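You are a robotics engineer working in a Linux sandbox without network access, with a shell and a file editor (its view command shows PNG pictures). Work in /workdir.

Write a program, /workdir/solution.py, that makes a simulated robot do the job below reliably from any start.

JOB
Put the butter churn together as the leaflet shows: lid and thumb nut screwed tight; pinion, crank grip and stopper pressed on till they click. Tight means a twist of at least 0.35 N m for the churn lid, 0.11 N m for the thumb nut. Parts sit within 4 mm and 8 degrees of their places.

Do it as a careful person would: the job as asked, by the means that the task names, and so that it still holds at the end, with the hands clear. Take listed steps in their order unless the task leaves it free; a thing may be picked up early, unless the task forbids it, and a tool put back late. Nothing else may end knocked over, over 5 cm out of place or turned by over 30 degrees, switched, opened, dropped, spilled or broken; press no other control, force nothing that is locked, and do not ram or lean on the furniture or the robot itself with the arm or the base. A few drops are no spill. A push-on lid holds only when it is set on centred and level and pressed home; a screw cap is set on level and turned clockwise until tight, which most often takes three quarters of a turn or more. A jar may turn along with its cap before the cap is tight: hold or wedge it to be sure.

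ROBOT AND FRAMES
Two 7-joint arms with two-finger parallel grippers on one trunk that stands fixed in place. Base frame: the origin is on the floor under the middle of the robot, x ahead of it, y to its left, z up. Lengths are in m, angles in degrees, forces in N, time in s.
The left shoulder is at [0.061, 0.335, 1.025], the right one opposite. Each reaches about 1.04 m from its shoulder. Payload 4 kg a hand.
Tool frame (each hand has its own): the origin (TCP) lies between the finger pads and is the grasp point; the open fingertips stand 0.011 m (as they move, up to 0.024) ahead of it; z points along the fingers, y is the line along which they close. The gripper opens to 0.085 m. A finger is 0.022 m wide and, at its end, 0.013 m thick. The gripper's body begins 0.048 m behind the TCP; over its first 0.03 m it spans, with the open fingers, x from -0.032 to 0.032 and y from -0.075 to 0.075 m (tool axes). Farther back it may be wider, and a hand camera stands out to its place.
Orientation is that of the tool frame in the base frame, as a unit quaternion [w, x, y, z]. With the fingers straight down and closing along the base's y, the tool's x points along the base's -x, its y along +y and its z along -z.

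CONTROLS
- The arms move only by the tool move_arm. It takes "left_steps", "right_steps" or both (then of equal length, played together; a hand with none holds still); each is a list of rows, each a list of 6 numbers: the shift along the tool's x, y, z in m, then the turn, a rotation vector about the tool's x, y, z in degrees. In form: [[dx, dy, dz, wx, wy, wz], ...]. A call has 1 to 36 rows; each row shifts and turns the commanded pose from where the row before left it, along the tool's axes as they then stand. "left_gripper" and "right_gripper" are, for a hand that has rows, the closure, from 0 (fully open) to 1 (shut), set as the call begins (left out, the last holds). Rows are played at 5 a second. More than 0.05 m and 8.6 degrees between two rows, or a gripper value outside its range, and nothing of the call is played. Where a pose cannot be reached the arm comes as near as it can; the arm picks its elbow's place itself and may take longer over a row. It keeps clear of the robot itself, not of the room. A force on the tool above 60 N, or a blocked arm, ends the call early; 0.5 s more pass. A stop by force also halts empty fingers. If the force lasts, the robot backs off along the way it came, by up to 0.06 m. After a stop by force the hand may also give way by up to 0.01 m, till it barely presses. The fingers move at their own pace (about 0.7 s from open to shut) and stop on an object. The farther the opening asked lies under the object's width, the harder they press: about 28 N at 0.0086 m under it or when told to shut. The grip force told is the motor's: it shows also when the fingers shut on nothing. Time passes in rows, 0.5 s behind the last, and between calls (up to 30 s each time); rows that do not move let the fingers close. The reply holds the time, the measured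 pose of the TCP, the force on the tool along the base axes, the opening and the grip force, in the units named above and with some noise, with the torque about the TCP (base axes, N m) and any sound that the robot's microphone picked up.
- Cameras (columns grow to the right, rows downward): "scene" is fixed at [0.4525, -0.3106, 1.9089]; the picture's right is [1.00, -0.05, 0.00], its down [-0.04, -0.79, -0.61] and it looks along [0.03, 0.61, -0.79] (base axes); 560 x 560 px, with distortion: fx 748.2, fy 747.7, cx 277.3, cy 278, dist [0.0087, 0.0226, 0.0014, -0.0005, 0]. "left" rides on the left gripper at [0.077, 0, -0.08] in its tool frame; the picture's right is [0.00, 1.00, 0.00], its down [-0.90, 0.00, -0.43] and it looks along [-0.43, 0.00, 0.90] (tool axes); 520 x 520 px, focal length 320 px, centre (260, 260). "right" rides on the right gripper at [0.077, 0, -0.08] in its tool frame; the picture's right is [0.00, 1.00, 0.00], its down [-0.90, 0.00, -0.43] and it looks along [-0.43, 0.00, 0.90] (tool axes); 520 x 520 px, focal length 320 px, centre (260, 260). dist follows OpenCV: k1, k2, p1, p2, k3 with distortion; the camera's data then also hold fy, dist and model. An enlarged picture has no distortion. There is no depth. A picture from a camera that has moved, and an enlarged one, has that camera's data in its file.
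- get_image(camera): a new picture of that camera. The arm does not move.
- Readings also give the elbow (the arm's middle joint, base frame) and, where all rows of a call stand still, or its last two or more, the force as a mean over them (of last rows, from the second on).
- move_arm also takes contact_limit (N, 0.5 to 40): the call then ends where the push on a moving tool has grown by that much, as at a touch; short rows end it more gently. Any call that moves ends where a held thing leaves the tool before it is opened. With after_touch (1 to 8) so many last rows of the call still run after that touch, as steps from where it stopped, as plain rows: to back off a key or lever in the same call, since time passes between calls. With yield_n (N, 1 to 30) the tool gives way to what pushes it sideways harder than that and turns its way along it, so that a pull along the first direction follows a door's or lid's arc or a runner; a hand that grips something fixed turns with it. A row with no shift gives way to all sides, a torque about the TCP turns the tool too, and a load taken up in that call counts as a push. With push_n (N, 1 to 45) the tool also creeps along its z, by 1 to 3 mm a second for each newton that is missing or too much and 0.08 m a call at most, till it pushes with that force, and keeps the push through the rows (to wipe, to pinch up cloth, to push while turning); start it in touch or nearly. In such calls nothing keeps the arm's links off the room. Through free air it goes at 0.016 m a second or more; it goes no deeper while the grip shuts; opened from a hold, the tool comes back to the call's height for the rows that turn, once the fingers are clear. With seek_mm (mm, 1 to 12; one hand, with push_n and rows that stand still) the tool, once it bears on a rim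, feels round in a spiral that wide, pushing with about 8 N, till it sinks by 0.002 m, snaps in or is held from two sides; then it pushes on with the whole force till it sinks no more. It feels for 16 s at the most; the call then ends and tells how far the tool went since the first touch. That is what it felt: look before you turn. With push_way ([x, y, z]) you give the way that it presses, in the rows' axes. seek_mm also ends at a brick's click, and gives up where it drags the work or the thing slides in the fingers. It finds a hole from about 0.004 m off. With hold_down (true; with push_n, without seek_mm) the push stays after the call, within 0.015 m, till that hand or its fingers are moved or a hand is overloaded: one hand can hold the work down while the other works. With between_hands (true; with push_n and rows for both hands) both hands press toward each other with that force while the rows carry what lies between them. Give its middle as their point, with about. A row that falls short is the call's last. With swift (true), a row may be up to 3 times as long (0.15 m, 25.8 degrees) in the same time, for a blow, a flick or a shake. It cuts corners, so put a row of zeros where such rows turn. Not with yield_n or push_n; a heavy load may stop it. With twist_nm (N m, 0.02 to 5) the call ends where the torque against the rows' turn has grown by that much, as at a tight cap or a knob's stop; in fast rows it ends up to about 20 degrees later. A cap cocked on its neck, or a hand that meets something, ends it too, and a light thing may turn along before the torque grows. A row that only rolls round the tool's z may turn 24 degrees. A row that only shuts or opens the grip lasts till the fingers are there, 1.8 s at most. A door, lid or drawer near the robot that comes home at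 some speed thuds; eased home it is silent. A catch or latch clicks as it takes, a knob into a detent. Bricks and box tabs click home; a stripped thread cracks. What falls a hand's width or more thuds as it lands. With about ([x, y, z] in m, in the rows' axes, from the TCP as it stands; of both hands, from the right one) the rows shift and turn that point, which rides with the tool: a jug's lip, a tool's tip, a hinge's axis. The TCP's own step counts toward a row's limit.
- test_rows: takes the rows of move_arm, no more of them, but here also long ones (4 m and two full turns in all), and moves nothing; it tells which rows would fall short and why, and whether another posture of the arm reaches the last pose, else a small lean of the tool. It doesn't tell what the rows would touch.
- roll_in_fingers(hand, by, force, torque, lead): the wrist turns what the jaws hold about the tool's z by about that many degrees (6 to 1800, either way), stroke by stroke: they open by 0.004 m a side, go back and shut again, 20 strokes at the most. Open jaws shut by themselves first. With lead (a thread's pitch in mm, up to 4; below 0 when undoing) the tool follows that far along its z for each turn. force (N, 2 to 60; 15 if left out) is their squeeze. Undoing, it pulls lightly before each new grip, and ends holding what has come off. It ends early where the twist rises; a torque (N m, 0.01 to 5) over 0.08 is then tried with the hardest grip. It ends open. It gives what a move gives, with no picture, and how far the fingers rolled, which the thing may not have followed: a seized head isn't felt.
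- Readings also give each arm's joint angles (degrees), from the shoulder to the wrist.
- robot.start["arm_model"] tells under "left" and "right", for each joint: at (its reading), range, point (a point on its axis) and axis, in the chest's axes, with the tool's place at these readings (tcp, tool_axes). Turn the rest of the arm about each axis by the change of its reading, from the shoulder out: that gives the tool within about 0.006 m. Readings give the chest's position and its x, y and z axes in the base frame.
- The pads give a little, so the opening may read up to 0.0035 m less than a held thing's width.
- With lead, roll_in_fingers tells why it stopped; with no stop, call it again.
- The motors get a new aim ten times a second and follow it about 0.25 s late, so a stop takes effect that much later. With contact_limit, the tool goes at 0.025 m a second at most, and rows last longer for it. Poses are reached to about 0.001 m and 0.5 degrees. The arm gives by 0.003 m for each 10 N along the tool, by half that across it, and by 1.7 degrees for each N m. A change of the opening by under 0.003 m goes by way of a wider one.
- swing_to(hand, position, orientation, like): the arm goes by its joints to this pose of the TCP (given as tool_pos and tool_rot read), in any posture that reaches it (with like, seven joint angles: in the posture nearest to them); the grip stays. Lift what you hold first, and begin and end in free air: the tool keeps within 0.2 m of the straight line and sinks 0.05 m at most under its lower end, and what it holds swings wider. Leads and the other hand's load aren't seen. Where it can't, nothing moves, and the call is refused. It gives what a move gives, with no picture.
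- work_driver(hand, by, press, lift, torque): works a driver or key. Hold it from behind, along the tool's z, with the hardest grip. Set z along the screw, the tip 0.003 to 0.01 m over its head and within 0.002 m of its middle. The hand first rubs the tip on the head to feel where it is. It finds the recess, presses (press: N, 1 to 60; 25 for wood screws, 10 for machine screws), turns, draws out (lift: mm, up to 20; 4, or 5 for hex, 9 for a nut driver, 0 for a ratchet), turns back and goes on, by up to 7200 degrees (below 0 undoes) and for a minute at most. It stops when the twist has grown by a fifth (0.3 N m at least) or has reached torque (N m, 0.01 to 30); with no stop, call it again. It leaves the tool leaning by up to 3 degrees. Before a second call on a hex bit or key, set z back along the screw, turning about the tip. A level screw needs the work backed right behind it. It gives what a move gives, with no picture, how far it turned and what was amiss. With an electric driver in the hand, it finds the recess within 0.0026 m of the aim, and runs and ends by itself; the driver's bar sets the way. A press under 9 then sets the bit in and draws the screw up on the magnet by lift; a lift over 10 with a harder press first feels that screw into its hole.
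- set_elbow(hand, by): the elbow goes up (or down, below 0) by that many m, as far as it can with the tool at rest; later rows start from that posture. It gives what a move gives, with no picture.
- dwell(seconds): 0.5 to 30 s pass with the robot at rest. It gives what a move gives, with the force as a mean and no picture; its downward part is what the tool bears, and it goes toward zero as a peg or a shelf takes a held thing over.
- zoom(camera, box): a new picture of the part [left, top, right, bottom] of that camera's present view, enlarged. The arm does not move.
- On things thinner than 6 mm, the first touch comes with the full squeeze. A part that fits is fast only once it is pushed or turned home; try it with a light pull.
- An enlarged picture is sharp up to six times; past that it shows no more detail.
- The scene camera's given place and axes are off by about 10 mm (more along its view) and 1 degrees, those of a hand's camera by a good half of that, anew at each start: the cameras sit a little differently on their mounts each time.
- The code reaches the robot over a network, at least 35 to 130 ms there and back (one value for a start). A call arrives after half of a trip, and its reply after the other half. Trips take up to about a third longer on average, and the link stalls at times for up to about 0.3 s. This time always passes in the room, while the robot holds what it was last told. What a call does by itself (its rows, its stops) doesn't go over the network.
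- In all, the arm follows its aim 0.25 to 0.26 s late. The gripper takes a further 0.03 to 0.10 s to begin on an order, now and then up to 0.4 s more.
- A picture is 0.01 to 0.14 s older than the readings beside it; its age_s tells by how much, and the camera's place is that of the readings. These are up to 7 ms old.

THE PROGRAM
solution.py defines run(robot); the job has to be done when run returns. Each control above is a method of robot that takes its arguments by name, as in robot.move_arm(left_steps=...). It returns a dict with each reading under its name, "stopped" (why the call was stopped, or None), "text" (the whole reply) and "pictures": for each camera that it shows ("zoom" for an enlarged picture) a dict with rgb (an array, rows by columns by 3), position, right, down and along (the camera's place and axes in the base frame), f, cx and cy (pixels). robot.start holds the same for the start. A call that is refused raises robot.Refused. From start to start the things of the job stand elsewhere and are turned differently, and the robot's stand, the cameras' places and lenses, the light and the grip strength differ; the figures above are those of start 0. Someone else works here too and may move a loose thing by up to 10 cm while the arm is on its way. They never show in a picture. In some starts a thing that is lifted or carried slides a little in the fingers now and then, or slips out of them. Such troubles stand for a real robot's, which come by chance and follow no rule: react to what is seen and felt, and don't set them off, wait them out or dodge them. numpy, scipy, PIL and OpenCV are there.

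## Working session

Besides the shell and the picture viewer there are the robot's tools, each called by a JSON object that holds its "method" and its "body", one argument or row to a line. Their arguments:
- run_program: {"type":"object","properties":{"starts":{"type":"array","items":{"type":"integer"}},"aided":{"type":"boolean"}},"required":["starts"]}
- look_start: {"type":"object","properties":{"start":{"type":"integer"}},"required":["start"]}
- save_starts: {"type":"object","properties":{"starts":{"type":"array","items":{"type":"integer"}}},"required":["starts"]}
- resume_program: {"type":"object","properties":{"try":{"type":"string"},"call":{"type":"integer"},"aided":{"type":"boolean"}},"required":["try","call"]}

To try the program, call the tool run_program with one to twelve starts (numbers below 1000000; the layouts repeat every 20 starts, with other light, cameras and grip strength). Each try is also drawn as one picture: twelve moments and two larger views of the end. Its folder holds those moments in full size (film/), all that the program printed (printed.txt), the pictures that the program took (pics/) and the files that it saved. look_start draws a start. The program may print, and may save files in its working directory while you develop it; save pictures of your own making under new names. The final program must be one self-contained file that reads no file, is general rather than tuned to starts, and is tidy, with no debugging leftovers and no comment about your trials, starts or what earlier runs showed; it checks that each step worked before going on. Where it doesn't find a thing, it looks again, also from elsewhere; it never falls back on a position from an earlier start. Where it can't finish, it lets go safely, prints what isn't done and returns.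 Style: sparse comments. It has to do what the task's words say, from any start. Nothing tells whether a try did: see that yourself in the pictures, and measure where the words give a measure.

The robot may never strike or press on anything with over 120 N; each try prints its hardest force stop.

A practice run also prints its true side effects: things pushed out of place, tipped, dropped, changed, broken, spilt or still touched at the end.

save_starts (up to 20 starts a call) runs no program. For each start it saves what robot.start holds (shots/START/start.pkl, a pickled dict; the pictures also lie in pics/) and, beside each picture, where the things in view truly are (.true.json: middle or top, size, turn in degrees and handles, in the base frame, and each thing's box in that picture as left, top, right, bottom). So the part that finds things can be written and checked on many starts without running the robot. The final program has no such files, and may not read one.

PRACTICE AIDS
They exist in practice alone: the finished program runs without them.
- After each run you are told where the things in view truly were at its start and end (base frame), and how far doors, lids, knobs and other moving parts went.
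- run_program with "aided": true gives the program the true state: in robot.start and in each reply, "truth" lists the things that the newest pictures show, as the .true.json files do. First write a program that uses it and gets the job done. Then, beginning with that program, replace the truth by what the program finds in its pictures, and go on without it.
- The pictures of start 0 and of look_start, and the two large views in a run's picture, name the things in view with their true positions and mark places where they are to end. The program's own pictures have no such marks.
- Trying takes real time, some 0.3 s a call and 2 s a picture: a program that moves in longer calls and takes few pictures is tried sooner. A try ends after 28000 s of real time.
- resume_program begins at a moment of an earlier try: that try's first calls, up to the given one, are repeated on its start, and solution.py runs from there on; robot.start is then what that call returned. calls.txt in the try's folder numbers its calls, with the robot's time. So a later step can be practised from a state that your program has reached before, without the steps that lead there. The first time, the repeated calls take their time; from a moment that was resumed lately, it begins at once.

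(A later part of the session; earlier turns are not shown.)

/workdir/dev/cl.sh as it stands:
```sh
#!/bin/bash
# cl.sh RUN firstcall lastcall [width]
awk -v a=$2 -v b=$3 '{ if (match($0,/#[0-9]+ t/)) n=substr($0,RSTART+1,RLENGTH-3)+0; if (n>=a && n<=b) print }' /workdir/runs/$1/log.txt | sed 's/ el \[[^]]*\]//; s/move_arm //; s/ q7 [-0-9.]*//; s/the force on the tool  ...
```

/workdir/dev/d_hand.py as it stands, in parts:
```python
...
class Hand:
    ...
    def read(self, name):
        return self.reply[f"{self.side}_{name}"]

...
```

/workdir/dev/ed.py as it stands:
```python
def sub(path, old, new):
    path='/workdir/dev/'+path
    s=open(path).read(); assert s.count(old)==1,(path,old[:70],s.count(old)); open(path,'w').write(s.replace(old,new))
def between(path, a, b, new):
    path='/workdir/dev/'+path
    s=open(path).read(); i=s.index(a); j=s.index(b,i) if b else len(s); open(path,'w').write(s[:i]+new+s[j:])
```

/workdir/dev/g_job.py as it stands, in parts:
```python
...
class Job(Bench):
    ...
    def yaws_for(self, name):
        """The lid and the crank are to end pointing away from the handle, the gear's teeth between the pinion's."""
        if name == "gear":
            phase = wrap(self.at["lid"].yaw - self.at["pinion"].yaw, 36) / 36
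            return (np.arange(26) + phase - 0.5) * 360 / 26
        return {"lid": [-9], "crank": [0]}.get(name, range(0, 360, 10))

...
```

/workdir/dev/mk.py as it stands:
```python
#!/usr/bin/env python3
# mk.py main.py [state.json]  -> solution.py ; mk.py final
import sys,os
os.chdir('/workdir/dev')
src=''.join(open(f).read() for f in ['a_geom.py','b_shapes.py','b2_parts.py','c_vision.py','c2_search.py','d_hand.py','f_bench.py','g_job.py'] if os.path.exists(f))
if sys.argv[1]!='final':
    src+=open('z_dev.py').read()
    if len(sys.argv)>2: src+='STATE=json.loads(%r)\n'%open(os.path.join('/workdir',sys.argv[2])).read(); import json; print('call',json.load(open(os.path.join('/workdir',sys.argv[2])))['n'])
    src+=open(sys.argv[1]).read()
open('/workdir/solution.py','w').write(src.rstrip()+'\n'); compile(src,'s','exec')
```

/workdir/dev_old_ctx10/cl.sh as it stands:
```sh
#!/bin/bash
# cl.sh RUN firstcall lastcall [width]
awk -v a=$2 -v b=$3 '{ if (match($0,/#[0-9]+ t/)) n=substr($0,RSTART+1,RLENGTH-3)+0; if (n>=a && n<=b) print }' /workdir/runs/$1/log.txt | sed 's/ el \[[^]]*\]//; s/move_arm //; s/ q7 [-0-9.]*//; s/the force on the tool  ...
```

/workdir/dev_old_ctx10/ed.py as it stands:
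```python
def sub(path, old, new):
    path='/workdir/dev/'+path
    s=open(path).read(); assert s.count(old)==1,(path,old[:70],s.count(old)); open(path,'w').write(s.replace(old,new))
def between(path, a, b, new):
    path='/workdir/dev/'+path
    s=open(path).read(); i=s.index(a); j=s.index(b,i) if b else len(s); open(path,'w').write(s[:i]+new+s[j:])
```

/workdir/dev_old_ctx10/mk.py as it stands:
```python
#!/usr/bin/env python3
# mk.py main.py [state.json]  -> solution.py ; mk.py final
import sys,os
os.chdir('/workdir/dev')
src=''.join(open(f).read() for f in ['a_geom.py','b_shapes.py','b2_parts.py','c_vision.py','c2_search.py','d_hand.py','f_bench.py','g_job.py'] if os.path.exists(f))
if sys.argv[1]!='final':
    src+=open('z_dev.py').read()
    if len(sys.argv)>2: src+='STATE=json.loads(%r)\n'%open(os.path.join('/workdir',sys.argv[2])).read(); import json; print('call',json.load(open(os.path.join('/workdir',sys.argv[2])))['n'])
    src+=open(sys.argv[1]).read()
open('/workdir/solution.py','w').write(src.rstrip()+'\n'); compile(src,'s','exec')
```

{"method": "run_program", "body": {
  "starts": [231,1057,1016,1028,1086,1089,1038],
  "aided": true
}}

```text
start 231: the program ran to its end; ended at 666 s after 303 calls; force stops 0; side effects: none; picture: runs/068_start231/film.png
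truly, at the start (base frame, m): churn jar middle [0.579, 0.514, 0.802], turned -38.0 degrees; churn dasher middle [0.437, 0.593, 0.829], turned 42.0 degrees; shaft bush middle [0.459, 0.49, 0.75], turned 18.0 degrees; drive gear middle [0.32, 0.637, 0.752], turned 66.0 degrees; churn crank middle [0.465, 0.374, 0.756], turned -42.0 degrees; churn lid middle [0.707, 0.355, 0.782], turned 3.0 degrees; pinion gear middle [0.307, 0.545, 0.75], turned 66.0 degrees; thumb nut middle [0.621, 0.277, 0.751], turned 54.0 degrees; crank grip middle [0.589, 0.205, 0.762], turned 70.0 degrees; stopper middle [0.372, 0.57, 0.754], turned 41.0 degrees; dasher block middle [0.437, 0.593, 0.754], turned 42.0 degrees; churn leaflet middle [0.743, 0.652, 0.873], turned -56.0 degrees
truly, at the end (base frame, m): churn jar middle [0.579, 0.514, 0.802], turned -41.0 degrees; churn dasher middle [0.599, 0.496, 0.828], turned 26.0 degrees; shaft bush middle [0.599, 0.496, 0.883], turned 14.0 degrees; drive gear middle [0.625, 0.472, 0.906], turned 26.0 degrees; churn crank middle [0.646, 0.449, 0.934], turned -46.0 degrees; churn lid middle [0.599, 0.496, 0.896], turned -45.0 degrees; pinion gear middle [0.599, 0.496, 0.904], turned 38.0 degrees; thumb nut middle [0.625, 0.471, 0.942], turned -37.0 degrees; crank grip middle [0.668, 0.427, 0.951], turned 86.0 degrees; stopper middle [0.575, 0.52, 0.885], turned -4.0 degrees; dasher block middle [0.437, 0.593, 0.754], turned 42.0 degrees
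The churn is put together.
lid@72:T it is not where it was

start 1057: the program ran to its end; ended at 645 s after 304 calls; force stops 0; side effects: none; picture: runs/068_start1057/film.png
truly, at the start (base frame, m): churn jar middle [0.579, 0.514, 0.802], turned -51.0 degrees; churn dasher middle [0.457, 0.612, 0.829], turned 77.0 degrees; shaft bush middle [0.388, 0.464, 0.75], turned 43.0 degrees; drive gear middle [0.292, 0.626, 0.752], turned 31.0 degrees; churn crank middle [0.444, 0.4, 0.756], turned -39.0 degrees; churn lid middle [0.682, 0.381, 0.782], turned -36.0 degrees; pinion gear middle [0.36, 0.656, 0.75], turned 61.0 degrees; thumb nut middle [0.659, 0.268, 0.751], turned 62.0 degrees; crank grip middle [0.701, 0.159, 0.762], turned 50.0 degrees; stopper middle [0.396, 0.722, 0.754], turned 50.0 degrees; dasher block middle [0.457, 0.612, 0.754], turned 77.0 degrees; churn leaflet middle [0.817, 0.666, 0.873], turned -38.0 degrees
truly, at the end (base frame, m): churn jar middle [0.581, 0.511, 0.802], turned -52.0 degrees; churn dasher middle [0.597, 0.49, 0.828], turned 66.0 degrees; shaft bush middle [0.597, 0.49, 0.883], turned 30.0 degrees; drive gear middle [0.619, 0.462, 0.906], turned -16.0 degrees; churn crank middle [0.637, 0.437, 0.934], turned -54.0 degrees; churn lid middle [0.597, 0.49, 0.896], turned -53.0 degrees; pinion gear middle [0.597, 0.49, 0.904], turned 13.0 degrees; thumb nut middle [0.619, 0.461, 0.942], turned -41.0 degrees; crank grip middle [0.655, 0.412, 0.951], turned 76.0 degrees; stopper middle [0.577, 0.517, 0.885], turned -14.0 degrees; dasher block middle [0.457, 0.612, 0.754], turned 77.0 degrees
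The churn is put together.

start 1016: the program ran to its end; ended at 626 s after 306 calls; force stops 0; side effects: none; picture: runs/068_start1016/film.png
truly, at the start (base frame, m): churn jar middle [0.513, 0.526, 0.802], turned -60.0 degrees; churn dasher middle [0.402, 0.619, 0.829], turned 49.0 degrees; shaft bush middle [0.422, 0.459, 0.75], turned 71.0 degrees; drive gear middle [0.283, 0.602, 0.752], turned 24.0 degrees; churn crank middle [0.511, 0.282, 0.756], turned -34.0 degrees; churn lid middle [0.668, 0.368, 0.782], turned -56.0 degrees; pinion gear middle [0.379, 0.423, 0.75], turned 39.0 degrees; thumb nut middle [0.664, 0.237, 0.751], turned 66.0 degrees; crank grip middle [0.638, 0.162, 0.762], turned 82.0 degrees; stopper middle [0.359, 0.702, 0.754], turned 63.0 degrees; dasher block middle [0.402, 0.619, 0.754], turned 49.0 degrees; churn leaflet middle [0.753, 0.753, 0.873], turned -51.0 degrees
truly, at the end (base frame, m): churn jar middle [0.516, 0.523, 0.802], turned -62.0 degrees; churn dasher middle [0.528, 0.5, 0.828], turned 28.0 degrees; shaft bush middle [0.528, 0.5, 0.883], turned 28.0 degrees; drive gear middle [0.544, 0.467, 0.906], turned -32.0 degrees; churn crank middle [0.557, 0.439, 0.934], turned -65.0 degrees; churn lid middle [0.528, 0.499, 0.896], turned -65.0 degrees; pinion gear middle [0.528, 0.5, 0.904], turned 11.0 degrees; thumb nut middle [0.544, 0.467, 0.942], turned -30.0 degrees; crank grip middle [0.57, 0.411, 0.951], turned 106.0 degrees; stopper middle [0.514, 0.53, 0.885], turned -10.0 degrees; dasher block middle [0.402, 0.619, 0.754], turned 49.0 degrees
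The churn is put together.

start 1028: the program ran to its end; ended at 701 s after 361 calls; force stops 0; side effects: none; picture: runs/068_start1028/film.png
truly, at the start (base frame, m): churn jar middle [0.551, 0.511, 0.802], turned -21.0 degrees; churn dasher middle [0.444, 0.679, 0.829], turned 41.0 degrees; shaft bush middle [0.344, 0.449, 0.75], turned 15.0 degrees; drive gear middle [0.309, 0.644, 0.752], turned 23.0 degrees; churn crank middle [0.485, 0.312, 0.756], turned -21.0 degrees; churn lid middle [0.678, 0.367, 0.782], turned 3.0 degrees; pinion gear middle [0.404, 0.586, 0.75], turned 19.0 degrees; thumb nut middle [0.585, 0.275, 0.751], turned 50.0 degrees; crank grip middle [0.783, 0.302, 0.762], turned 41.0 degrees; stopper middle [0.334, 0.731, 0.754], turned 74.0 degrees; dasher block middle [0.444, 0.679, 0.754], turned 41.0 degrees
truly, at the end (base frame, m): churn jar middle [0.553, 0.51, 0.802], turned -25.0 degrees; churn dasher middle [0.577, 0.499, 0.828], turned 15.0 degrees; shaft bush middle [0.577, 0.499, 0.883], turned 17.0 degrees; drive gear middle [0.609, 0.483, 0.906], turned -8.0 degrees; churn crank middle [0.636, 0.468, 0.934], turned -28.0 degrees; churn lid middle [0.577, 0.499, 0.896], turned -27.0 degrees; pinion gear middle [0.577, 0.499, 0.904], turned -27.0 degrees; thumb nut middle [0.609, 0.482, 0.942], turned -50.0 degrees; crank grip middle [0.663, 0.454, 0.951], turned 54.0 degrees; stopper middle [0.547, 0.514, 0.885], turned 28.0 degrees
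The churn is put together.
lid@139:L it left the fingers

start 1086: the program ran to its end; ended at 620 s after 319 calls; force stops 0; side effects: none; picture: runs/068_start1086/film.png
truly, at the start (base frame, m): churn jar middle [0.5, 0.509, 0.802], turned -45.0 degrees; churn dasher middle [0.527, 0.688, 0.829], turned 25.0 degrees; shaft bush middle [0.421, 0.4, 0.75], turned 36.0 degrees; drive gear middle [0.394, 0.639, 0.752], turned 78.0 degrees; churn crank middle [0.58, 0.294, 0.756], turned -39.0 degrees; churn lid middle [0.708, 0.418, 0.782], turned -22.0 degrees; pinion gear middle [0.326, 0.54, 0.75], turned 72.0 degrees; thumb nut middle [0.527, 0.251, 0.751], turned 47.0 degrees; crank grip middle [0.785, 0.32, 0.762], turned 28.0 degrees; stopper middle [0.337, 0.677, 0.754], turned 66.0 degrees; dasher block middle [0.527, 0.688, 0.754], turned 25.0 degrees
truly, at the end (base frame, m): churn jar middle [0.499, 0.508, 0.802], turned -44.0 degrees; churn dasher middle [0.518, 0.489, 0.828], turned 3.0 degrees; shaft bush middle [0.518, 0.489, 0.883], turned 95.0 degrees; drive gear middle [0.544, 0.464, 0.906], turned 56.0 degrees; churn crank middle [0.566, 0.443, 0.934], turned -44.0 degrees; churn lid middle [0.518, 0.489, 0.896], turned -44.0 degrees; pinion gear middle [0.518, 0.489, 0.904], turned 38.0 degrees; thumb nut middle [0.544, 0.464, 0.942], turned -53.0 degrees; crank grip middle [0.588, 0.422, 0.951], turned 33.0 degrees; stopper middle [0.494, 0.513, 0.885], turned 13.0 degrees
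The churn is put together.
stopper@308:T it does not click

start 1089: the program ran to its end; ended at 623 s after 307 calls; force stops 0; side effects: none; picture: runs/068_start1089/film.png
truly, at the start (base frame, m): churn jar middle [0.566, 0.522, 0.802], turned -57.0 degrees; churn dasher middle [0.426, 0.667, 0.829], turned 71.0 degrees; shaft bush middle [0.413, 0.554, 0.75], turned 51.0 degrees; drive gear middle [0.271, 0.625, 0.752], turned 43.0 degrees; churn crank middle [0.475, 0.358, 0.756], turned -34.0 degrees; churn lid middle [0.694, 0.343, 0.782], turned -5.0 degrees; pinion gear middle [0.416, 0.497, 0.75], turned 29.0 degrees; thumb nut middle [0.587, 0.222, 0.751], turned 35.0 degrees; crank grip middle [0.823, 0.304, 0.762], turned 22.0 degrees; stopper middle [0.39, 0.785, 0.754], turned 9.0 degrees; dasher block middle [0.426, 0.667, 0.754], turned 71.0 degrees; churn leaflet middle [0.719, 0.768, 0.873], turned -30.0 degrees
truly, at the end (base frame, m): churn jar middle [0.568, 0.52, 0.802], turned -61.0 degrees; churn dasher middle [0.582, 0.497, 0.828], turned 48.0 degrees; shaft bush middle [0.582, 0.497, 0.883], turned 39.0 degrees; drive gear middle [0.599, 0.466, 0.906], turned -9.0 degrees; churn crank middle [0.614, 0.44, 0.934], turned -60.0 degrees; churn lid middle [0.581, 0.497, 0.896], turned -60.0 degrees; pinion gear middle [0.582, 0.497, 0.904], turned 6.0 degrees; thumb nut middle [0.599, 0.466, 0.942], turned -60.0 degrees; crank grip middle [0.629, 0.413, 0.951], turned 31.0 degrees; stopper middle [0.564, 0.526, 0.885], turned -60.0 degrees; dasher block middle [0.426, 0.667, 0.754], turned 71.0 degrees
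The churn is put together.

start 1038: the program ran to its end; ended at 625 s after 323 calls; force stops 0; side effects: none; picture: runs/068_start1038/film.png
truly, at the start (base frame, m): churn jar middle [0.548, 0.502, 0.802], turned -38.0 degrees; churn dasher middle [0.384, 0.6, 0.829], turned 65.0 degrees; shaft bush middle [0.407, 0.444, 0.75], turned 12.0 degrees; drive gear middle [0.226, 0.617, 0.752], turned 68.0 degrees; churn crank middle [0.483, 0.377, 0.756], turned -32.0 degrees; churn lid middle [0.699, 0.403, 0.782], turned -30.0 degrees; pinion gear middle [0.302, 0.521, 0.75], turned 12.0 degrees; thumb nut middle [0.664, 0.303, 0.751], turned 52.0 degrees; crank grip middle [0.574, 0.263, 0.762], turned 67.0 degrees; stopper middle [0.41, 0.691, 0.754], turned 70.0 degrees; dasher block middle [0.384, 0.6, 0.754], turned 65.0 degrees
truly, at the end (base frame, m): churn jar middle [0.55, 0.501, 0.802], turned -44.0 degrees; churn dasher middle [0.569, 0.483, 0.828], turned 36.0 degrees; shaft bush middle [0.569, 0.483, 0.883], turned 6.0 degrees; drive gear middle [0.594, 0.457, 0.906], turned 18.0 degrees; churn crank middle [0.615, 0.434, 0.934], turned -47.0 degrees; churn lid middle [0.57, 0.482, 0.896], turned -47.0 degrees; pinion gear middle [0.569, 0.483, 0.904], turned -17.0 degrees; thumb nut middle [0.594, 0.456, 0.942], turned -57.0 degrees; crank grip middle [0.636, 0.412, 0.951], turned 90.0 degrees; stopper middle [0.546, 0.507, 0.885], turned 14.0 degrees; dasher block middle [0.384, 0.6, 0.754], turned 65.0 degrees
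The churn is put together.
```

```bash
cd /workdir; grep -H HEADING runs/068_*/log.txt | sed 's/runs.068_//; s/.log.txt//' | tr '\n' ';'
```

```text
start1016:HEADING 3.9 -60.0 -60.0;start1016:HEADING 7.1 -60.0 -60.0;start1028:HEADING 6.1 -22.0 -21.0;start1028:HEADING 6.2 -21.0 -21.0;start1038:HEADING 5.8 -39.0 -38.0;start1038:HEADING 5.1 -39.0 -38.0;start1057:HEADING 4.4 -52.0 -51.0;start1057:HEADING 4.0 -52.0 -51.0;start1086:HEADING 10.4 -46.0 -45.0;start1086:HEADING 12.5 -46.0 -45.0;start1089:HEADING 8.8 -58.0 -57.0;start1089:HEADING 8.8 -58.0 -57.0;start231:HEADING 9.8 -39.0 -38.0;start231:HEADING 9.5 -39.0 -38.0;
```

```bash
cd /workdir; bash dev/cl.sh 068_start1086 296 319 200 | cut -c1-190 | head -60; bash dev/cl.sh 068_start1028 130 160 200 | grep -v locate | cut -c1-190 | head -50
```

```text
 #297 t588.4 {8} (493.7,511.0,950.2 yaw -43.2 tilt 1.2) F [0.2, -0.3, 0.0] Tz 0.0 w 0.0204
 grip stopper s=0.74 skew 1.0 (0.5,0.0,-33.7 yaw -10.1 tilt 1.0) True
 #299 t590.6 {8, cl: 6} (495.0,512.5,924.0 yaw -43.2 tilt 1.2) F [-0.5, 0.8, -0.3] Tz -0.04 w 0.0204
 > slide_on (494.1,512.1,871.2 yaw -53.1 tilt 0.0) (494.1,512.1,881.2 yaw -53.1 tilt 0.0)
  #300 t593.0 {9, cl: 6} (494.2,511.7,905.8 yaw -43.1 tilt 0.9) F [1.2, 0.5, 2.1] Tz 0.0 w 0.0204 stopped in row 9 : TOUCH
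  #301 t594.5 {5, push_n: 7.0} (494.2,511.8,905.3 yaw -43.2 tilt 1.0) F [0.0, 0.0, 6.5] Tz -0.01 w 0.0204
 < slide_on True 
> fasten stopper
 #302 t596.1 {5, push_n: 7.0} (494.2,511.8,905.3 yaw -43.2 tilt 1.0) F [-0.9, -0.8, 7.1] Tz -0.01 w 0.0204
 #303 t597.6 {5, push_n: 12.0} (494.2,512.1,905.2 yaw -43.2 tilt 0.8) F [-1.9, 0.8, 11.2] Tz -0.02 w 0.0204
 #304 t599.2 {5, push_n: 18.0} (494.2,512.1,905.2 yaw -43.2 tilt 0.8) F [-3.8, -1.9, 17.1] Tz 0.01 w 0.0204
 #305 t600.7 {5, push_n: 1.0} (494.3,511.7,905.8 yaw -43.1 tilt 1.0) F [-0.2, 0.0, 0.9] Tz -0.02 w 0.0204
 #306 t601.7 {1, gripper: 0.619} (494.2,511.7,905.7 yaw -43.1 tilt 1.0) F [0.1, 0.4, 0.4] Tz 0.01 w 0.0327
 #307 t603.4 {6} (495.7,510.7,964.7 yaw -43.2 tilt 1.1) F [0.1, 0.4, 0.3] Tz 0.01 w 0.0327
 locate stopper Fit(492.9,512.9,874.4 yaw -52.9 tilt 0.0) s=0.88
 TRUTH churn jar [0.499, 0.508, 0.802] -44.0 tilt 0 [0.74, 0.865]
 TRUTH stopper [0.493, 0.513, 0.887] 13.0 tilt 0 [0.873, 0.901]
! fasten Trouble('it does not click')
> fasten stopper
 #309 t605.7 {7, gripper: 0.494} (493.3,513.7,971.2 yaw -20.0 tilt 0.1) F [0.0, -0.2, 0.6] Tz -0.01 w 0.0429
 locate stopper Fit(492.8,513.1,874.7 yaw -52.8 tilt 0.2) s=0.90
 AT stopper (492.8,513.1,874.7 yaw -52.8 tilt 0.2) mid [0.4928 0.513  0.8887]
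 TRUTH stopper [0.493, 0.513, 0.887] 13.0 tilt 0 [0.873, 0.901]
 #311 t607.5 {3, cl: 6} (491.9,512.1,950.4 yaw -20.0 tilt 0.0) F [0.0, -0.2, 0.0] Tz 0.0 w 0.0429
 #312 t610.0 {10, cl: 6} (492.5,513.3,910.0 yaw -20.0 tilt 0.0) F [-0.6, 1.0, 0.4] Tz 0.02 w 0.0429
 #313 t611.1 {1, gripper: 1.0} (492.6,513.3,910.1 yaw -20.0 tilt 0.0) F [0.5, -0.6, 0.7] Tz 0.0 w 0.0208
 #314 t612.7 {5, push_n: 7.0} (492.8,513.0,908.9 yaw -20.0 tilt 0.3) F [-1.0, -2.1, 6.3] Tz -0.02 w 0.0204 heard: snap
 #315 t614.2 {5, push_n: 1.0} (492.8,513.1,908.9 yaw -20.0 tilt 0.3) F [1.1, -2.3, 0.4] Tz -0.03 w 0.0204
 #316 t615.2 {1, gripper: 0.619} (492.5,513.6,908.9 yaw -20.0 tilt 0.3) F [0.4, 0.0, 0.1] Tz -0.01 w 0.0327
 #317 t616.9 {6} (491.4,514.2,968.4 yaw -20.0 tilt 0.3) F [-1.3, 0.1, 0.8] Tz 0.01 w 0.0327
 locate stopper Fit(492.8,512.8,874.0 yaw -52.8 tilt 0.1) s=0.88
 TRUTH churn jar [0.499, 0.508, 0.802] -44.0 tilt 0 [0.74, 0.865]
 TRUTH stopper [0.494, 0.513, 0.885] 13.0 tilt 0 [0.871, 0.899]
> withdraw
 #319 t619.9 {11} (329.3,420.2,1099.0 yaw -0.2 tilt 0.2) F [-0.3, 0.3, 0.6] Tz 0.01 w 0.0327
EVENTS stopper@308:T it does not click
RES 300 MB 64 s
#130 t162.7 {6, gripper: 0.0} (597.2,502.1,1030.0 yaw -1.9 tilt 0.0) F [0.6, -0.8, -0.3] Tz -0.02 w 0.0855
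#131 t163.7 {2} (597.2,502.1,1030.0 yaw -1.9 tilt 0.0) F [-0.5, -0.4, -0.9] Tz 0.01 w 0.0855
HEADING 6.2 -21.0 -21.0
> pick lid
 #133 t171.7 {36, gripper: 0.388} (678.0,367.1,843.9 yaw -176.9 tilt 0.2) F [-0.3, -0.4, -0.7] Tz 0.0 w 0.0527
 #134 t172.5 {1, gripper: 0.388} (678.0,367.1,844.0 yaw -176.9 tilt 0.2) F [-0.4, 0.7, 0.0] Tz 0.01 w 0.0527
 AT lid (677.7,367.0,740.1 yaw 2.9 tilt 0.0) mid [0.6777 0.367  0.7826]
 TRUTH churn lid [0.678, 0.367, 0.782] 3.0 tilt 0 [0.74, 0.825]
 #136 t175.4 {3, cl: 6} (678.1,367.1,823.0 yaw -176.9 tilt 0.2) F [-0.5, -0.6, 0.0] Tz 0.01 w 0.0527
 #137 t178.0 {10, cl: 6} (678.3,365.9,783.2 yaw -176.9 tilt 0.2) F [-0.4, -0.3, -0.3] Tz 0.0 w 0.0527
 #138 t179.6 {1, gripper: 1.0} (678.3,366.3,783.6 yaw -176.9 tilt 0.1) F [-0.2, -0.1, 0.7] Tz 0.01 w 0.03
 #139 t181.7 {5} (677.7,366.1,813.0 yaw -176.9 tilt 0.1) F [0.5, 0.5, -0.2] Tz 0.01 w 0.0 stopped in row 5 : the held thing left the tool; the commanded pose is now the measured one
! pick Lost('it left the fingers')
> find lid
 > search lid
  #140 t183.0 {4} (678.0,366.5,847.8 yaw -176.9 tilt 0.1) F [0.2, 0.0, 1.0] Tz -0.04 w 0.0
  #141 t189.0 {27, gripper: 0.0} (696.0,361.1,1049.5 yaw -17.1 tilt 0.3) F [-0.1, 0.7, 0.2] Tz -0.01 w 0.0856
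  scan lid:0.64@673,365,t3#144
  AT lid (674.6,365.2,746.3 yaw 3.3 tilt 2.5) mid [0.6728 0.3648 0.7887]
  TRUTH churn lid [0.675, 0.365, 0.782] 3.0 tilt 0 [0.74, 0.825]
 < search [] 
> pick lid
 #145 t203.0 {27, gripper: 0.388} (671.6,363.5,851.5 yaw -176.7 tilt 2.8) F [0.0, 0.5, -0.3] Tz -0.01 w 0.0521
 #146 t204.0 {2} (671.6,363.5,851.5 yaw -176.7 tilt 2.8) F [0.6, 0.3, 0.1] Tz -0.01 w 0.0521
 AT lid (674.8,365.0,740.1 yaw 3.2 tilt 0.0) mid [0.6748 0.365  0.7826]
 TRUTH churn lid [0.675, 0.365, 0.782] 3.0 tilt 0 [0.74, 0.825]
 #148 t209.6 {3, cl: 6} (675.3,364.4,824.8 yaw -176.7 tilt 0.3) F [-0.1, 0.5, 0.4] Tz -0.02 w 0.0521
 #149 t212.3 {11, cl: 6} (674.3,366.4,783.5 yaw -176.7 tilt 0.3) F [0.4, 0.2, -0.1] Tz 0.02 w 0.0521
 #150 t214.1 {1, gripper: 1.0} (673.8,366.2,783.7 yaw -176.9 tilt 0.3) F [-0.9, 0.7, 0.8] Tz 0.03 w 0.03
 #151 t215.7 {5} (673.5,365.4,814.8 yaw -176.9 tilt 0.2) F [-0.8, -0.3, -1.8] Tz -0.01 w 0.03
 grip lid s=0.63 skew 0.4 (-0.8,-0.2,-43.3 yaw 180.0 tilt 0.4) True
> set_on lid
 #153 t220.1 {18} (509.0,540.8,977.9 yaw 150.0 tilt 0.3) F [-0.5, 0.8, -1.7] Tz 0.02 w 0.03
 #154 t221.0 {2} (509.1,540.8,978.1 yaw 150.0 tilt 0.4) F [0.4, 0.5, -0.9] Tz 0.0 w 0.03
 > shaft_tip
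 < shaft_tip [0.5752 0.5017 0.9086] 
 grip lid s=0.62 skew 0.4 (-0.8,-0.3,-43.2 yaw 179.9 tilt 0.4) True
 #158 t223.7 {6} (574.9,500.5,972.4 yaw 150.0 tilt 0.4) F [-0.6, -0.4, -0.9] Tz -0.02 w 0.03
 grip lid s=0.59 skew 0.2 (-1.3,-0.3,-43.0 yaw 179.9 tilt 0.2) True
 #160 t225.6 {6, cl: 6} (573.3,501.6,956.3 yaw 150.0 tilt 0.4) F [0.9, 0.1, -1.3] Tz 0.01 w 0.03
 > slide_on (575.6,501.8,858.6 yaw -30.0 tilt 0.0) (575.2,501.7,894.6 yaw -30.0 tilt 0.0)
```

```bash
cd /workdir; for d in runs/068_* runs/064_* runs/063_*; do echo "$d: $(grep -E 'TRUTH (thumb nut|churn crank|churn jar)' $d/log.txt | tail -8 | awk '{printf "%s:%s ", $3, $7}') sq=$(sed -n '/> square_crank/,/> pick grip/p' $d/log.txt | grep -c 'gripper')"; done; grep -E "push_n: 12" runs/068_start231/log.txt | cut -c1-170 | tail -12; grep -E "push_n: (25|35)" runs/068_start231/log.txt | cut -c1-170 | tail
```

```text
runs/068_start1016: crank:-63.0 nut:66.0 jar:-62.0 crank:-82.0 nut:-30.0 jar:-62.0 crank:-65.0 jar:-62.0  sq=7
runs/068_start1028: crank:-26.0 nut:50.0 jar:-25.0 crank:-42.0 nut:-50.0 jar:-25.0 crank:-28.0 jar:-25.0  sq=7
runs/068_start1038: crank:-41.0 nut:52.0 jar:-44.0 crank:-56.0 nut:-57.0 jar:-44.0 crank:-47.0 jar:-44.0  sq=7
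runs/068_start1057: crank:-51.0 nut:62.0 jar:-53.0 crank:-72.0 nut:-41.0 jar:-52.0 crank:-53.0 jar:-52.0  sq=7
runs/068_start1086: nut:47.0 jar:-44.0 crank:-56.0 nut:-53.0 jar:-44.0 crank:-44.0 jar:-44.0 jar:-44.0  sq=7
runs/068_start1089: crank:-56.0 nut:35.0 jar:-61.0 crank:-76.0 nut:-60.0 jar:-61.0 crank:-60.0 jar:-61.0  sq=7
runs/068_start231: crank:-42.0 nut:54.0 jar:-41.0 crank:-47.0 nut:-37.0 jar:-41.0 crank:-46.0 jar:-41.0  sq=7
runs/064_start1020: nut:30.0 nut:76.0 jar:-40.0 crank:-58.0 nut:-27.0 jar:-40.0 crank:-43.0 jar:-40.0  sq=7
runs/064_start1025: crank:-28.0 jar:-27.0 jar:-28.0 jar:-28.0 jar:-28.0 jar:-28.0 jar:-28.0 jar:-28.0  sq=7
runs/064_start1031: nut:47.0 nut:47.0 jar:-51.0 crank:-70.0 nut:13.0 jar:-50.0 crank:-53.0 jar:-50.0  sq=7
runs/064_start1052: nut:18.0 nut:18.0 jar:-34.0 crank:-53.0 nut:-59.0 jar:-34.0 crank:-38.0 jar:-43.0  sq=7
runs/064_start1099: crank:-62.0 nut:48.0 jar:-64.0 crank:-86.0 nut:-48.0 jar:-64.0 crank:-68.0 jar:-64.0  sq=7
runs/063_start1007: nut:15.0 nut:135.0 jar:-25.0 crank:-45.0 nut:30.0 jar:-25.0 crank:-30.0 jar:-25.0  sq=7
runs/063_start1020: crank:-69.0 crank:-69.0 crank:-69.0 crank:-69.0 crank:-69.0 crank:-69.0 crank:-69.0 crank:-69.0  sq=0
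runs/063_start1025: nut:11.0 nut:11.0 jar:-34.0 crank:-47.0 nut:-127.0 jar:-34.0 crank:-35.0 jar:-34.0  sq=7
runs/063_start1029: nut:-17.0 nut:89.0 jar:-62.0 crank:-77.0 nut:-14.0 jar:-62.0 crank:-65.0 jar:-62.0  sq=7
runs/063_start1043: nut:15.0 nut:15.0 jar:-47.0 crank:-71.0 nut:56.0 jar:-47.0 crank:-50.0 jar:-47.0  sq=7
runs/063_start1099: crank:-38.0 crank:-38.0 crank:-38.0 crank:-38.0 crank:-38.0 crank:-38.0 crank:-38.0 crank:-38.0  sq=0
 #238 t562.3 move_arm {steps: 4, push_n: 12.0} (624.9,471.7,967.3 yaw -137.5 tilt 0.8) F [-4.5, -0.5, 12.9] Tz 0.09 w 0.0268 q7 -23.0 el [0.33, 0.38, 1.35]
 #239 t563.7 move_arm {steps: 4, push_n: 12.0} (624.7,471.7,967.2 yaw -138.8 tilt 1.1) F [-0.7, 1.5, 11.7] Tz 0.12 w 0.0268 q7 -21.9 el [0.32, 0.38, 1.34]
 #240 t565.1 move_arm {steps: 4, push_n: 12.0} (624.6,471.7,967.2 yaw -140.5 tilt 1.2) F [0.6, 0.9, 12.2] Tz 0.17 w 0.0268 q7 -20.2 el [0.33, 0.38, 1.34]
 #241 t566.5 move_arm {steps: 4, push_n: 12.0} (624.6,471.7,967.2 yaw -141.8 tilt 1.1) F [-1.1, -1.5, 11.4] Tz 0.17 w 0.0268 q7 -19.1 el [0.33, 0.38, 1.34]
 #242 t567.9 move_arm {steps: 4, push_n: 12.0} (624.5,471.5,967.1 yaw -143.5 tilt 1.2) F [-1.5, 1.5, 12.6] Tz 0.19 w 0.0268 q7 -17.7 el [0.32, 0.38, 1.35]
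 #127 t242.2 move_arm {steps: 6, push_n: 25.0} (600.5,497.7,893.8 yaw 136.6 tilt 0.1) F [-7.8, -2.0, 25.9] Tz 0.3 w 0.0287 q7 52.1 el [0.31, 0.46, 1.33]
 #128 t244.1 move_arm {steps: 6, push_n: 25.0} (600.4,497.7,893.7 yaw 132.5 tilt 0.2) F [-4.0, 0.6, 25.2] Tz 0.41 w 0.0287 q7 55.7 el [0.32, 0.46, 1.33]
 #129 t245.9 move_arm {steps: 6, push_n: 25.0} (600.3,497.7,893.7 yaw 128.3 tilt 0.5) F [-1.1, -0.7, 23.9] Tz 0.5 w 0.0287 q7 59.4 el [0.31, 0.47, 1.33]
 #130 t247.7 move_arm {steps: 6, push_n: 25.0} (600.3,497.6,893.6 yaw 123.9 tilt 0.5) F [-1.8, -0.8, 24.8] Tz 0.56 w 0.0287 q7 63.3 el [0.32, 0.47, 1.33]
```

```bash
cd /workdir; rm -rf runs/068_*/pics runs/066_*/pics; python3 - <<'E'
exec(open('/workdir/dev/ed.py').read())
sub('g_job.py','{"lid": [-9],','{"lid": [-7.5],')
E
python3 dev/mk.py e0.py
```

```text
(no output)
```

{"method": "run_program", "body": {
  "starts": [300,301,302,303,304,305,306,307],
  "aided": true
}}

```text
start 300: the program ran to its end; ended at 658 s after 315 calls; force stops 0; side effects: none; picture: runs/069_start300/film.png
truly, at the start (base frame, m): churn jar middle [0.559, 0.545, 0.802], turned -41.0 degrees; churn dasher middle [0.431, 0.673, 0.829], turned 10.0 degrees; shaft bush middle [0.323, 0.51, 0.75], turned 50.0 degrees; drive gear middle [0.275, 0.688, 0.752], turned 51.0 degrees; churn crank middle [0.519, 0.332, 0.756], turned -53.0 degrees; churn lid middle [0.679, 0.374, 0.782], turned -22.0 degrees; pinion gear middle [0.406, 0.561, 0.75], turned 73.0 degrees; thumb nut middle [0.602, 0.255, 0.751], turned 55.0 degrees; crank grip middle [0.802, 0.265, 0.762], turned 57.0 degrees; stopper middle [0.377, 0.773, 0.754], turned 35.0 degrees; dasher block middle [0.431, 0.673, 0.754], turned 10.0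 degrees
truly, at the end (base frame, m): churn jar middle [0.561, 0.544, 0.802], turned -42.0 degrees; churn dasher middle [0.58, 0.526, 0.828], turned -12.0 degrees; shaft bush middle [0.58, 0.526, 0.883], turned 28.0 degrees; drive gear middle [0.605, 0.5, 0.906], turned 13.0 degrees; churn crank middle [0.627, 0.479, 0.934], turned -45.0 degrees; churn lid middle [0.58, 0.526, 0.896], turned -45.0 degrees; pinion gear middle [0.58, 0.526, 0.904], turned 37.0 degrees; thumb nut middle [0.606, 0.5, 0.942], turned -49.0 degrees; crank grip middle [0.649, 0.457, 0.951], turned 70.0 degrees; stopper middle [0.556, 0.55, 0.885], turned -19.0 degrees; dasher block middle [0.431, 0.673, 0.754], turned 10.0 degrees
The churn is put together.
nut@207:T the fingers missed it; nut@212:T it is not where it was

start 301: the program ran to its end; ended at 613 s after 303 calls; force stops 0; side effects: none; picture: runs/069_start301/film.png
truly, at the start (base frame, m): churn jar middle [0.516, 0.508, 0.802], turned -27.0 degrees; churn dasher middle [0.478, 0.706, 0.829], turned 63.0 degrees; shaft bush middle [0.437, 0.431, 0.75], turned 46.0 degrees; drive gear middle [0.308, 0.642, 0.752], turned 51.0 degrees; churn crank middle [0.533, 0.284, 0.756], turned -44.0 degrees; churn lid middle [0.701, 0.391, 0.782], turned -45.0 degrees; pinion gear middle [0.339, 0.543, 0.75], turned 77.0 degrees; thumb nut middle [0.651, 0.267, 0.751], turned 40.0 degrees; crank grip middle [0.79, 0.261, 0.762], turned 10.0 degrees; stopper middle [0.451, 0.785, 0.754], turned 11.0 degrees; dasher block middle [0.478, 0.706, 0.754], turned 63.0 degrees; churn leaflet middle [0.769, 0.737, 0.873], turned -41.0 degrees
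truly, at the end (base frame, m): churn jar middle [0.517, 0.505, 0.802], turned -27.0 degrees; churn dasher middle [0.54, 0.493, 0.828], turned 42.0 degrees; shaft bush middle [0.54, 0.493, 0.883], turned 30.0 degrees; drive gear middle [0.573, 0.477, 0.906], turned 14.0 degrees; churn crank middle [0.6, 0.463, 0.934], turned -27.0 degrees; churn lid middle [0.54, 0.493, 0.896], turned -26.0 degrees; pinion gear middle [0.54, 0.493, 0.904], turned 66.0 degrees; thumb nut middle [0.573, 0.477, 0.942], turned -59.0 degrees; crank grip middle [0.627, 0.449, 0.951], turned 34.0 degrees; stopper middle [0.51, 0.508, 0.885], turned -24.0 degrees
The churn is put together.
lid@78:T it is not where it was

start 302: the program ran to its end; ended at 641 s after 297 calls; force stops 0; side effects: none; picture: runs/069_start302/film.png
truly, at the start (base frame, m): churn jar middle [0.533, 0.497, 0.802], turned -62.0 degrees; churn dasher middle [0.475, 0.668, 0.829], turned 35.0 degrees; shaft bush middle [0.375, 0.423, 0.75], turned 69.0 degrees; drive gear middle [0.305, 0.639, 0.752], turned 49.0 degrees; churn crank middle [0.527, 0.314, 0.756], turned -18.0 degrees; churn lid middle [0.735, 0.368, 0.782], turned -18.0 degrees; pinion gear middle [0.352, 0.524, 0.75], turned 44.0 degrees; thumb nut middle [0.601, 0.357, 0.751], turned 57.0 degrees; crank grip middle [0.585, 0.256, 0.762], turned 69.0 degrees; stopper middle [0.275, 0.698, 0.754], turned 52.0 degrees; dasher block middle [0.475, 0.668, 0.754], turned 35.0 degrees; churn leaflet middle [0.826, 0.624, 0.873], turned -35.0 degrees
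truly, at the end (base frame, m): churn jar middle [0.534, 0.494, 0.802], turned -65.0 degrees; churn dasher middle [0.546, 0.469, 0.828], turned 4.0 degrees; shaft bush middle [0.546, 0.469, 0.883], turned 36.0 degrees; drive gear middle [0.562, 0.438, 0.906], turned -11.0 degrees; churn crank middle [0.575, 0.41, 0.934], turned -64.0 degrees; churn lid middle [0.545, 0.469, 0.896], turned -64.0 degrees; pinion gear middle [0.546, 0.469, 0.904], turned -3.0 degrees; thumb nut middle [0.561, 0.437, 0.942], turned -177.0 degrees; crank grip middle [0.588, 0.382, 0.951], turned 88.0 degrees; stopper middle [0.53, 0.5, 0.885], turned -30.0 degrees
The churn is put together.

start 303: the program ran to its end; ended at 593 s after 274 calls; force stops 0; side effects: none; picture: runs/069_start303/film.png
truly, at the start (base frame, m): churn jar middle [0.5, 0.498, 0.802], turned -43.0 degrees; churn dasher middle [0.504, 0.675, 0.829], turned 28.0 degrees; shaft bush middle [0.323, 0.487, 0.75], turned 31.0 degrees; drive gear middle [0.276, 0.625, 0.752], turned 40.0 degrees; churn crank middle [0.583, 0.3, 0.756], turned -61.0 degrees; churn lid middle [0.716, 0.381, 0.782], turned -35.0 degrees; pinion gear middle [0.402, 0.657, 0.75], turned 23.0 degrees; thumb nut middle [0.517, 0.287, 0.751], turned 30.0 degrees; crank grip middle [0.617, 0.214, 0.762], turned 52.0 degrees; stopper middle [0.472, 0.752, 0.754], turned 75.0 degrees; dasher block middle [0.504, 0.675, 0.754], turned 28.0 degrees; churn leaflet middle [0.806, 0.634, 0.873], turned -41.0 degrees
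truly, at the end (base frame, m): churn jar middle [0.516, 0.501, 0.802], turned -73.0 degrees; churn dasher middle [0.524, 0.475, 0.828], turned -24.0 degrees; shaft bush middle [0.524, 0.475, 0.883], turned -22.0 degrees; drive gear middle [0.533, 0.441, 0.906], turned -27.0 degrees; churn crank middle [0.54, 0.41, 0.934], turned -78.0 degrees; churn lid middle [0.524, 0.475, 0.896], turned -76.0 degrees; pinion gear middle [0.524, 0.475, 0.904], turned -39.0 degrees; thumb nut middle [0.533, 0.44, 0.942], turned -89.0 degrees; crank grip middle [0.547, 0.38, 0.951], turned 64.0 degrees; stopper middle [0.516, 0.508, 0.885], turned -10.0 degrees
The churn is put together.

start 304: the program ran to its end; ended at 652 s after 332 calls; force stops 0; side effects: none; picture: runs/069_start304/film.png
truly, at the start (base frame, m): churn jar middle [0.562, 0.542, 0.802], turned -17.0 degrees; churn dasher middle [0.425, 0.644, 0.829], turned 74.0 degrees; shaft bush middle [0.358, 0.429, 0.75], turned 74.0 degrees; drive gear middle [0.299, 0.68, 0.752], turned 55.0 degrees; churn crank middle [0.561, 0.274, 0.756], turned 3.0 degrees; churn lid middle [0.681, 0.406, 0.782], turned -34.0 degrees; pinion gear middle [0.429, 0.482, 0.75], turned 82.0 degrees; thumb nut middle [0.734, 0.306, 0.751], turned 8.0 degrees; crank grip middle [0.66, 0.157, 0.762], turned 79.0 degrees; stopper middle [0.327, 0.612, 0.754], turned 32.0 degrees; dasher block middle [0.425, 0.644, 0.754], turned 74.0 degrees; churn leaflet middle [0.814, 0.651, 0.873], turned -58.0 degrees
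truly, at the end (base frame, m): churn jar middle [0.565, 0.545, 0.802], turned -17.0 degrees; churn dasher middle [0.59, 0.538, 0.828], turned 53.0 degrees; shaft bush middle [0.59, 0.537, 0.883], turned 64.0 degrees; drive gear middle [0.625, 0.527, 0.906], turned 15.0 degrees; churn crank middle [0.654, 0.518, 0.934], turned -16.0 degrees; churn lid middle [0.59, 0.537, 0.896], turned -18.0 degrees; pinion gear middle [0.59, 0.538, 0.904], turned 94.0 degrees; thumb nut middle [0.625, 0.527, 0.942], turned -103.0 degrees; crank grip middle [0.683, 0.51, 0.951], turned 112.0 degrees; stopper middle [0.558, 0.548, 0.885], turned 5.0 degrees; dasher block middle [0.425, 0.644, 0.754], turned 74.0 degrees
The churn is put together.
bush@158:T the fingers missed it; bush@161:T it is not where it was

start 305: the program ran to its end; ended at 616 s after 285 calls; force stops 0; side effects: none; picture: runs/069_start305/film.png
truly, at the start (base frame, m): churn jar middle [0.577, 0.522, 0.802], turned -26.0 degrees; churn dasher middle [0.409, 0.611, 0.829], turned 72.0 degrees; shaft bush middle [0.459, 0.426, 0.75], turned 28.0 degrees; drive gear middle [0.305, 0.648, 0.752], turned 33.0 degrees; churn crank middle [0.539, 0.301, 0.756], turned -50.0 degrees; churn lid middle [0.683, 0.368, 0.782], turned -27.0 degrees; pinion gear middle [0.349, 0.521, 0.75], turned 49.0 degrees; thumb nut middle [0.61, 0.241, 0.751], turned 29.0 degrees; crank grip middle [0.82, 0.335, 0.762], turned 49.0 degrees; stopper middle [0.328, 0.719, 0.754], turned 75.0 degrees; dasher block middle [0.409, 0.611, 0.754], turned 72.0 degrees; churn leaflet middle [0.697, 0.76, 0.873], turned -47.0 degrees
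truly, at the end (base frame, m): churn jar middle [0.58, 0.521, 0.802], turned -30.0 degrees; churn dasher middle [0.603, 0.508, 0.828], turned 49.0 degrees; shaft bush middle [0.603, 0.507, 0.883], turned 10.0 degrees; drive gear middle [0.632, 0.487, 0.906], turned -12.0 degrees; churn crank middle [0.657, 0.47, 0.934], turned -35.0 degrees; churn lid middle [0.603, 0.507, 0.896], turned -34.0 degrees; pinion gear middle [0.603, 0.508, 0.904], turned 33.0 degrees; thumb nut middle [0.632, 0.487, 0.942], turned -81.0 degrees; crank grip middle [0.682, 0.452, 0.951], turned 45.0 degrees; stopper middle [0.574, 0.526, 0.885], turned 22.0 degrees; dasher block middle [0.408, 0.611, 0.754], turned 72.0 degrees
The churn is put together.
bush@109:T the fingers missed it; bush@112:T it is not where it was

start 306: the program ran to its end; ended at 579 s after 276 calls; force stops 0; side effects: none; picture: runs/069_start306/film.png
truly, at the start (base frame, m): churn jar middle [0.5, 0.509, 0.802], turned -45.0 degrees; churn dasher middle [0.527, 0.688, 0.829], turned 25.0 degrees; shaft bush middle [0.421, 0.4, 0.75], turned 36.0 degrees; drive gear middle [0.394, 0.639, 0.752], turned 78.0 degrees; churn crank middle [0.58, 0.294, 0.756], turned -39.0 degrees; churn lid middle [0.708, 0.418, 0.782], turned -22.0 degrees; pinion gear middle [0.326, 0.54, 0.75], turned 72.0 degrees; thumb nut middle [0.527, 0.251, 0.751], turned 47.0 degrees; crank grip middle [0.785, 0.32, 0.762], turned 28.0 degrees; stopper middle [0.337, 0.677, 0.754], turned 66.0 degrees; dasher block middle [0.527, 0.688, 0.754], turned 25.0 degrees; churn leaflet middle [0.744, 0.755, 0.873], turned -38.0 degrees
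truly, at the end (base frame, m): churn jar middle [0.499, 0.508, 0.802], turned -46.0 degrees; churn dasher middle [0.518, 0.489, 0.828], turned 2.0 degrees; shaft bush middle [0.517, 0.489, 0.883], turned 16.0 degrees; drive gear middle [0.542, 0.462, 0.906], turned 49.0 degrees; churn crank middle [0.562, 0.44, 0.934], turned -48.0 degrees; churn lid middle [0.518, 0.489, 0.896], turned -47.0 degrees; pinion gear middle [0.518, 0.489, 0.904], turned 45.0 degrees; thumb nut middle [0.542, 0.462, 0.942], turned -52.0 degrees; crank grip middle [0.583, 0.417, 0.951], turned 41.0 degrees; stopper middle [0.495, 0.514, 0.885], turned 10.0 degrees
The churn is put together.

start 307: the program ran to its end; ended at 591 s after 289 calls; force stops 0; side effects: none; picture: runs/069_start307/film.png
truly, at the start (base frame, m): churn jar middle [0.54, 0.548, 0.802], turned -22.0 degrees; churn dasher middle [0.459, 0.704, 0.829], turned 24.0 degrees; shaft bush middle [0.462, 0.422, 0.75], turned 14.0 degrees; drive gear middle [0.26, 0.608, 0.752], turned 49.0 degrees; churn crank middle [0.549, 0.286, 0.756], turned -43.0 degrees; churn lid middle [0.713, 0.402, 0.782], turned -20.0 degrees; pinion gear middle [0.298, 0.48, 0.75], turned 33.0 degrees; thumb nut middle [0.624, 0.327, 0.751], turned 79.0 degrees; crank grip middle [0.81, 0.301, 0.762], turned 76.0 degrees; stopper middle [0.358, 0.729, 0.754], turned 54.0 degrees; dasher block middle [0.459, 0.704, 0.754], turned 24.0 degrees; churn leaflet middle [0.756, 0.718, 0.873], turned -29.0 degrees
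truly, at the end (base frame, m): churn jar middle [0.542, 0.547, 0.802], turned -23.0 degrees; churn dasher middle [0.566, 0.537, 0.828], turned 4.0 degrees; shaft bush middle [0.566, 0.537, 0.883], turned 22.0 degrees; drive gear middle [0.6, 0.525, 0.906], turned 14.0 degrees; churn crank middle [0.629, 0.514, 0.934], turned -20.0 degrees; churn lid middle [0.567, 0.537, 0.896], turned -21.0 degrees; pinion gear middle [0.566, 0.537, 0.904], turned 15.0 degrees; thumb nut middle [0.6, 0.524, 0.942], turned -24.0 degrees; crank grip middle [0.658, 0.504, 0.951], turned 86.0 degrees; stopper middle [0.535, 0.549, 0.885], turned 24.0 degrees
The churn is put together.
```

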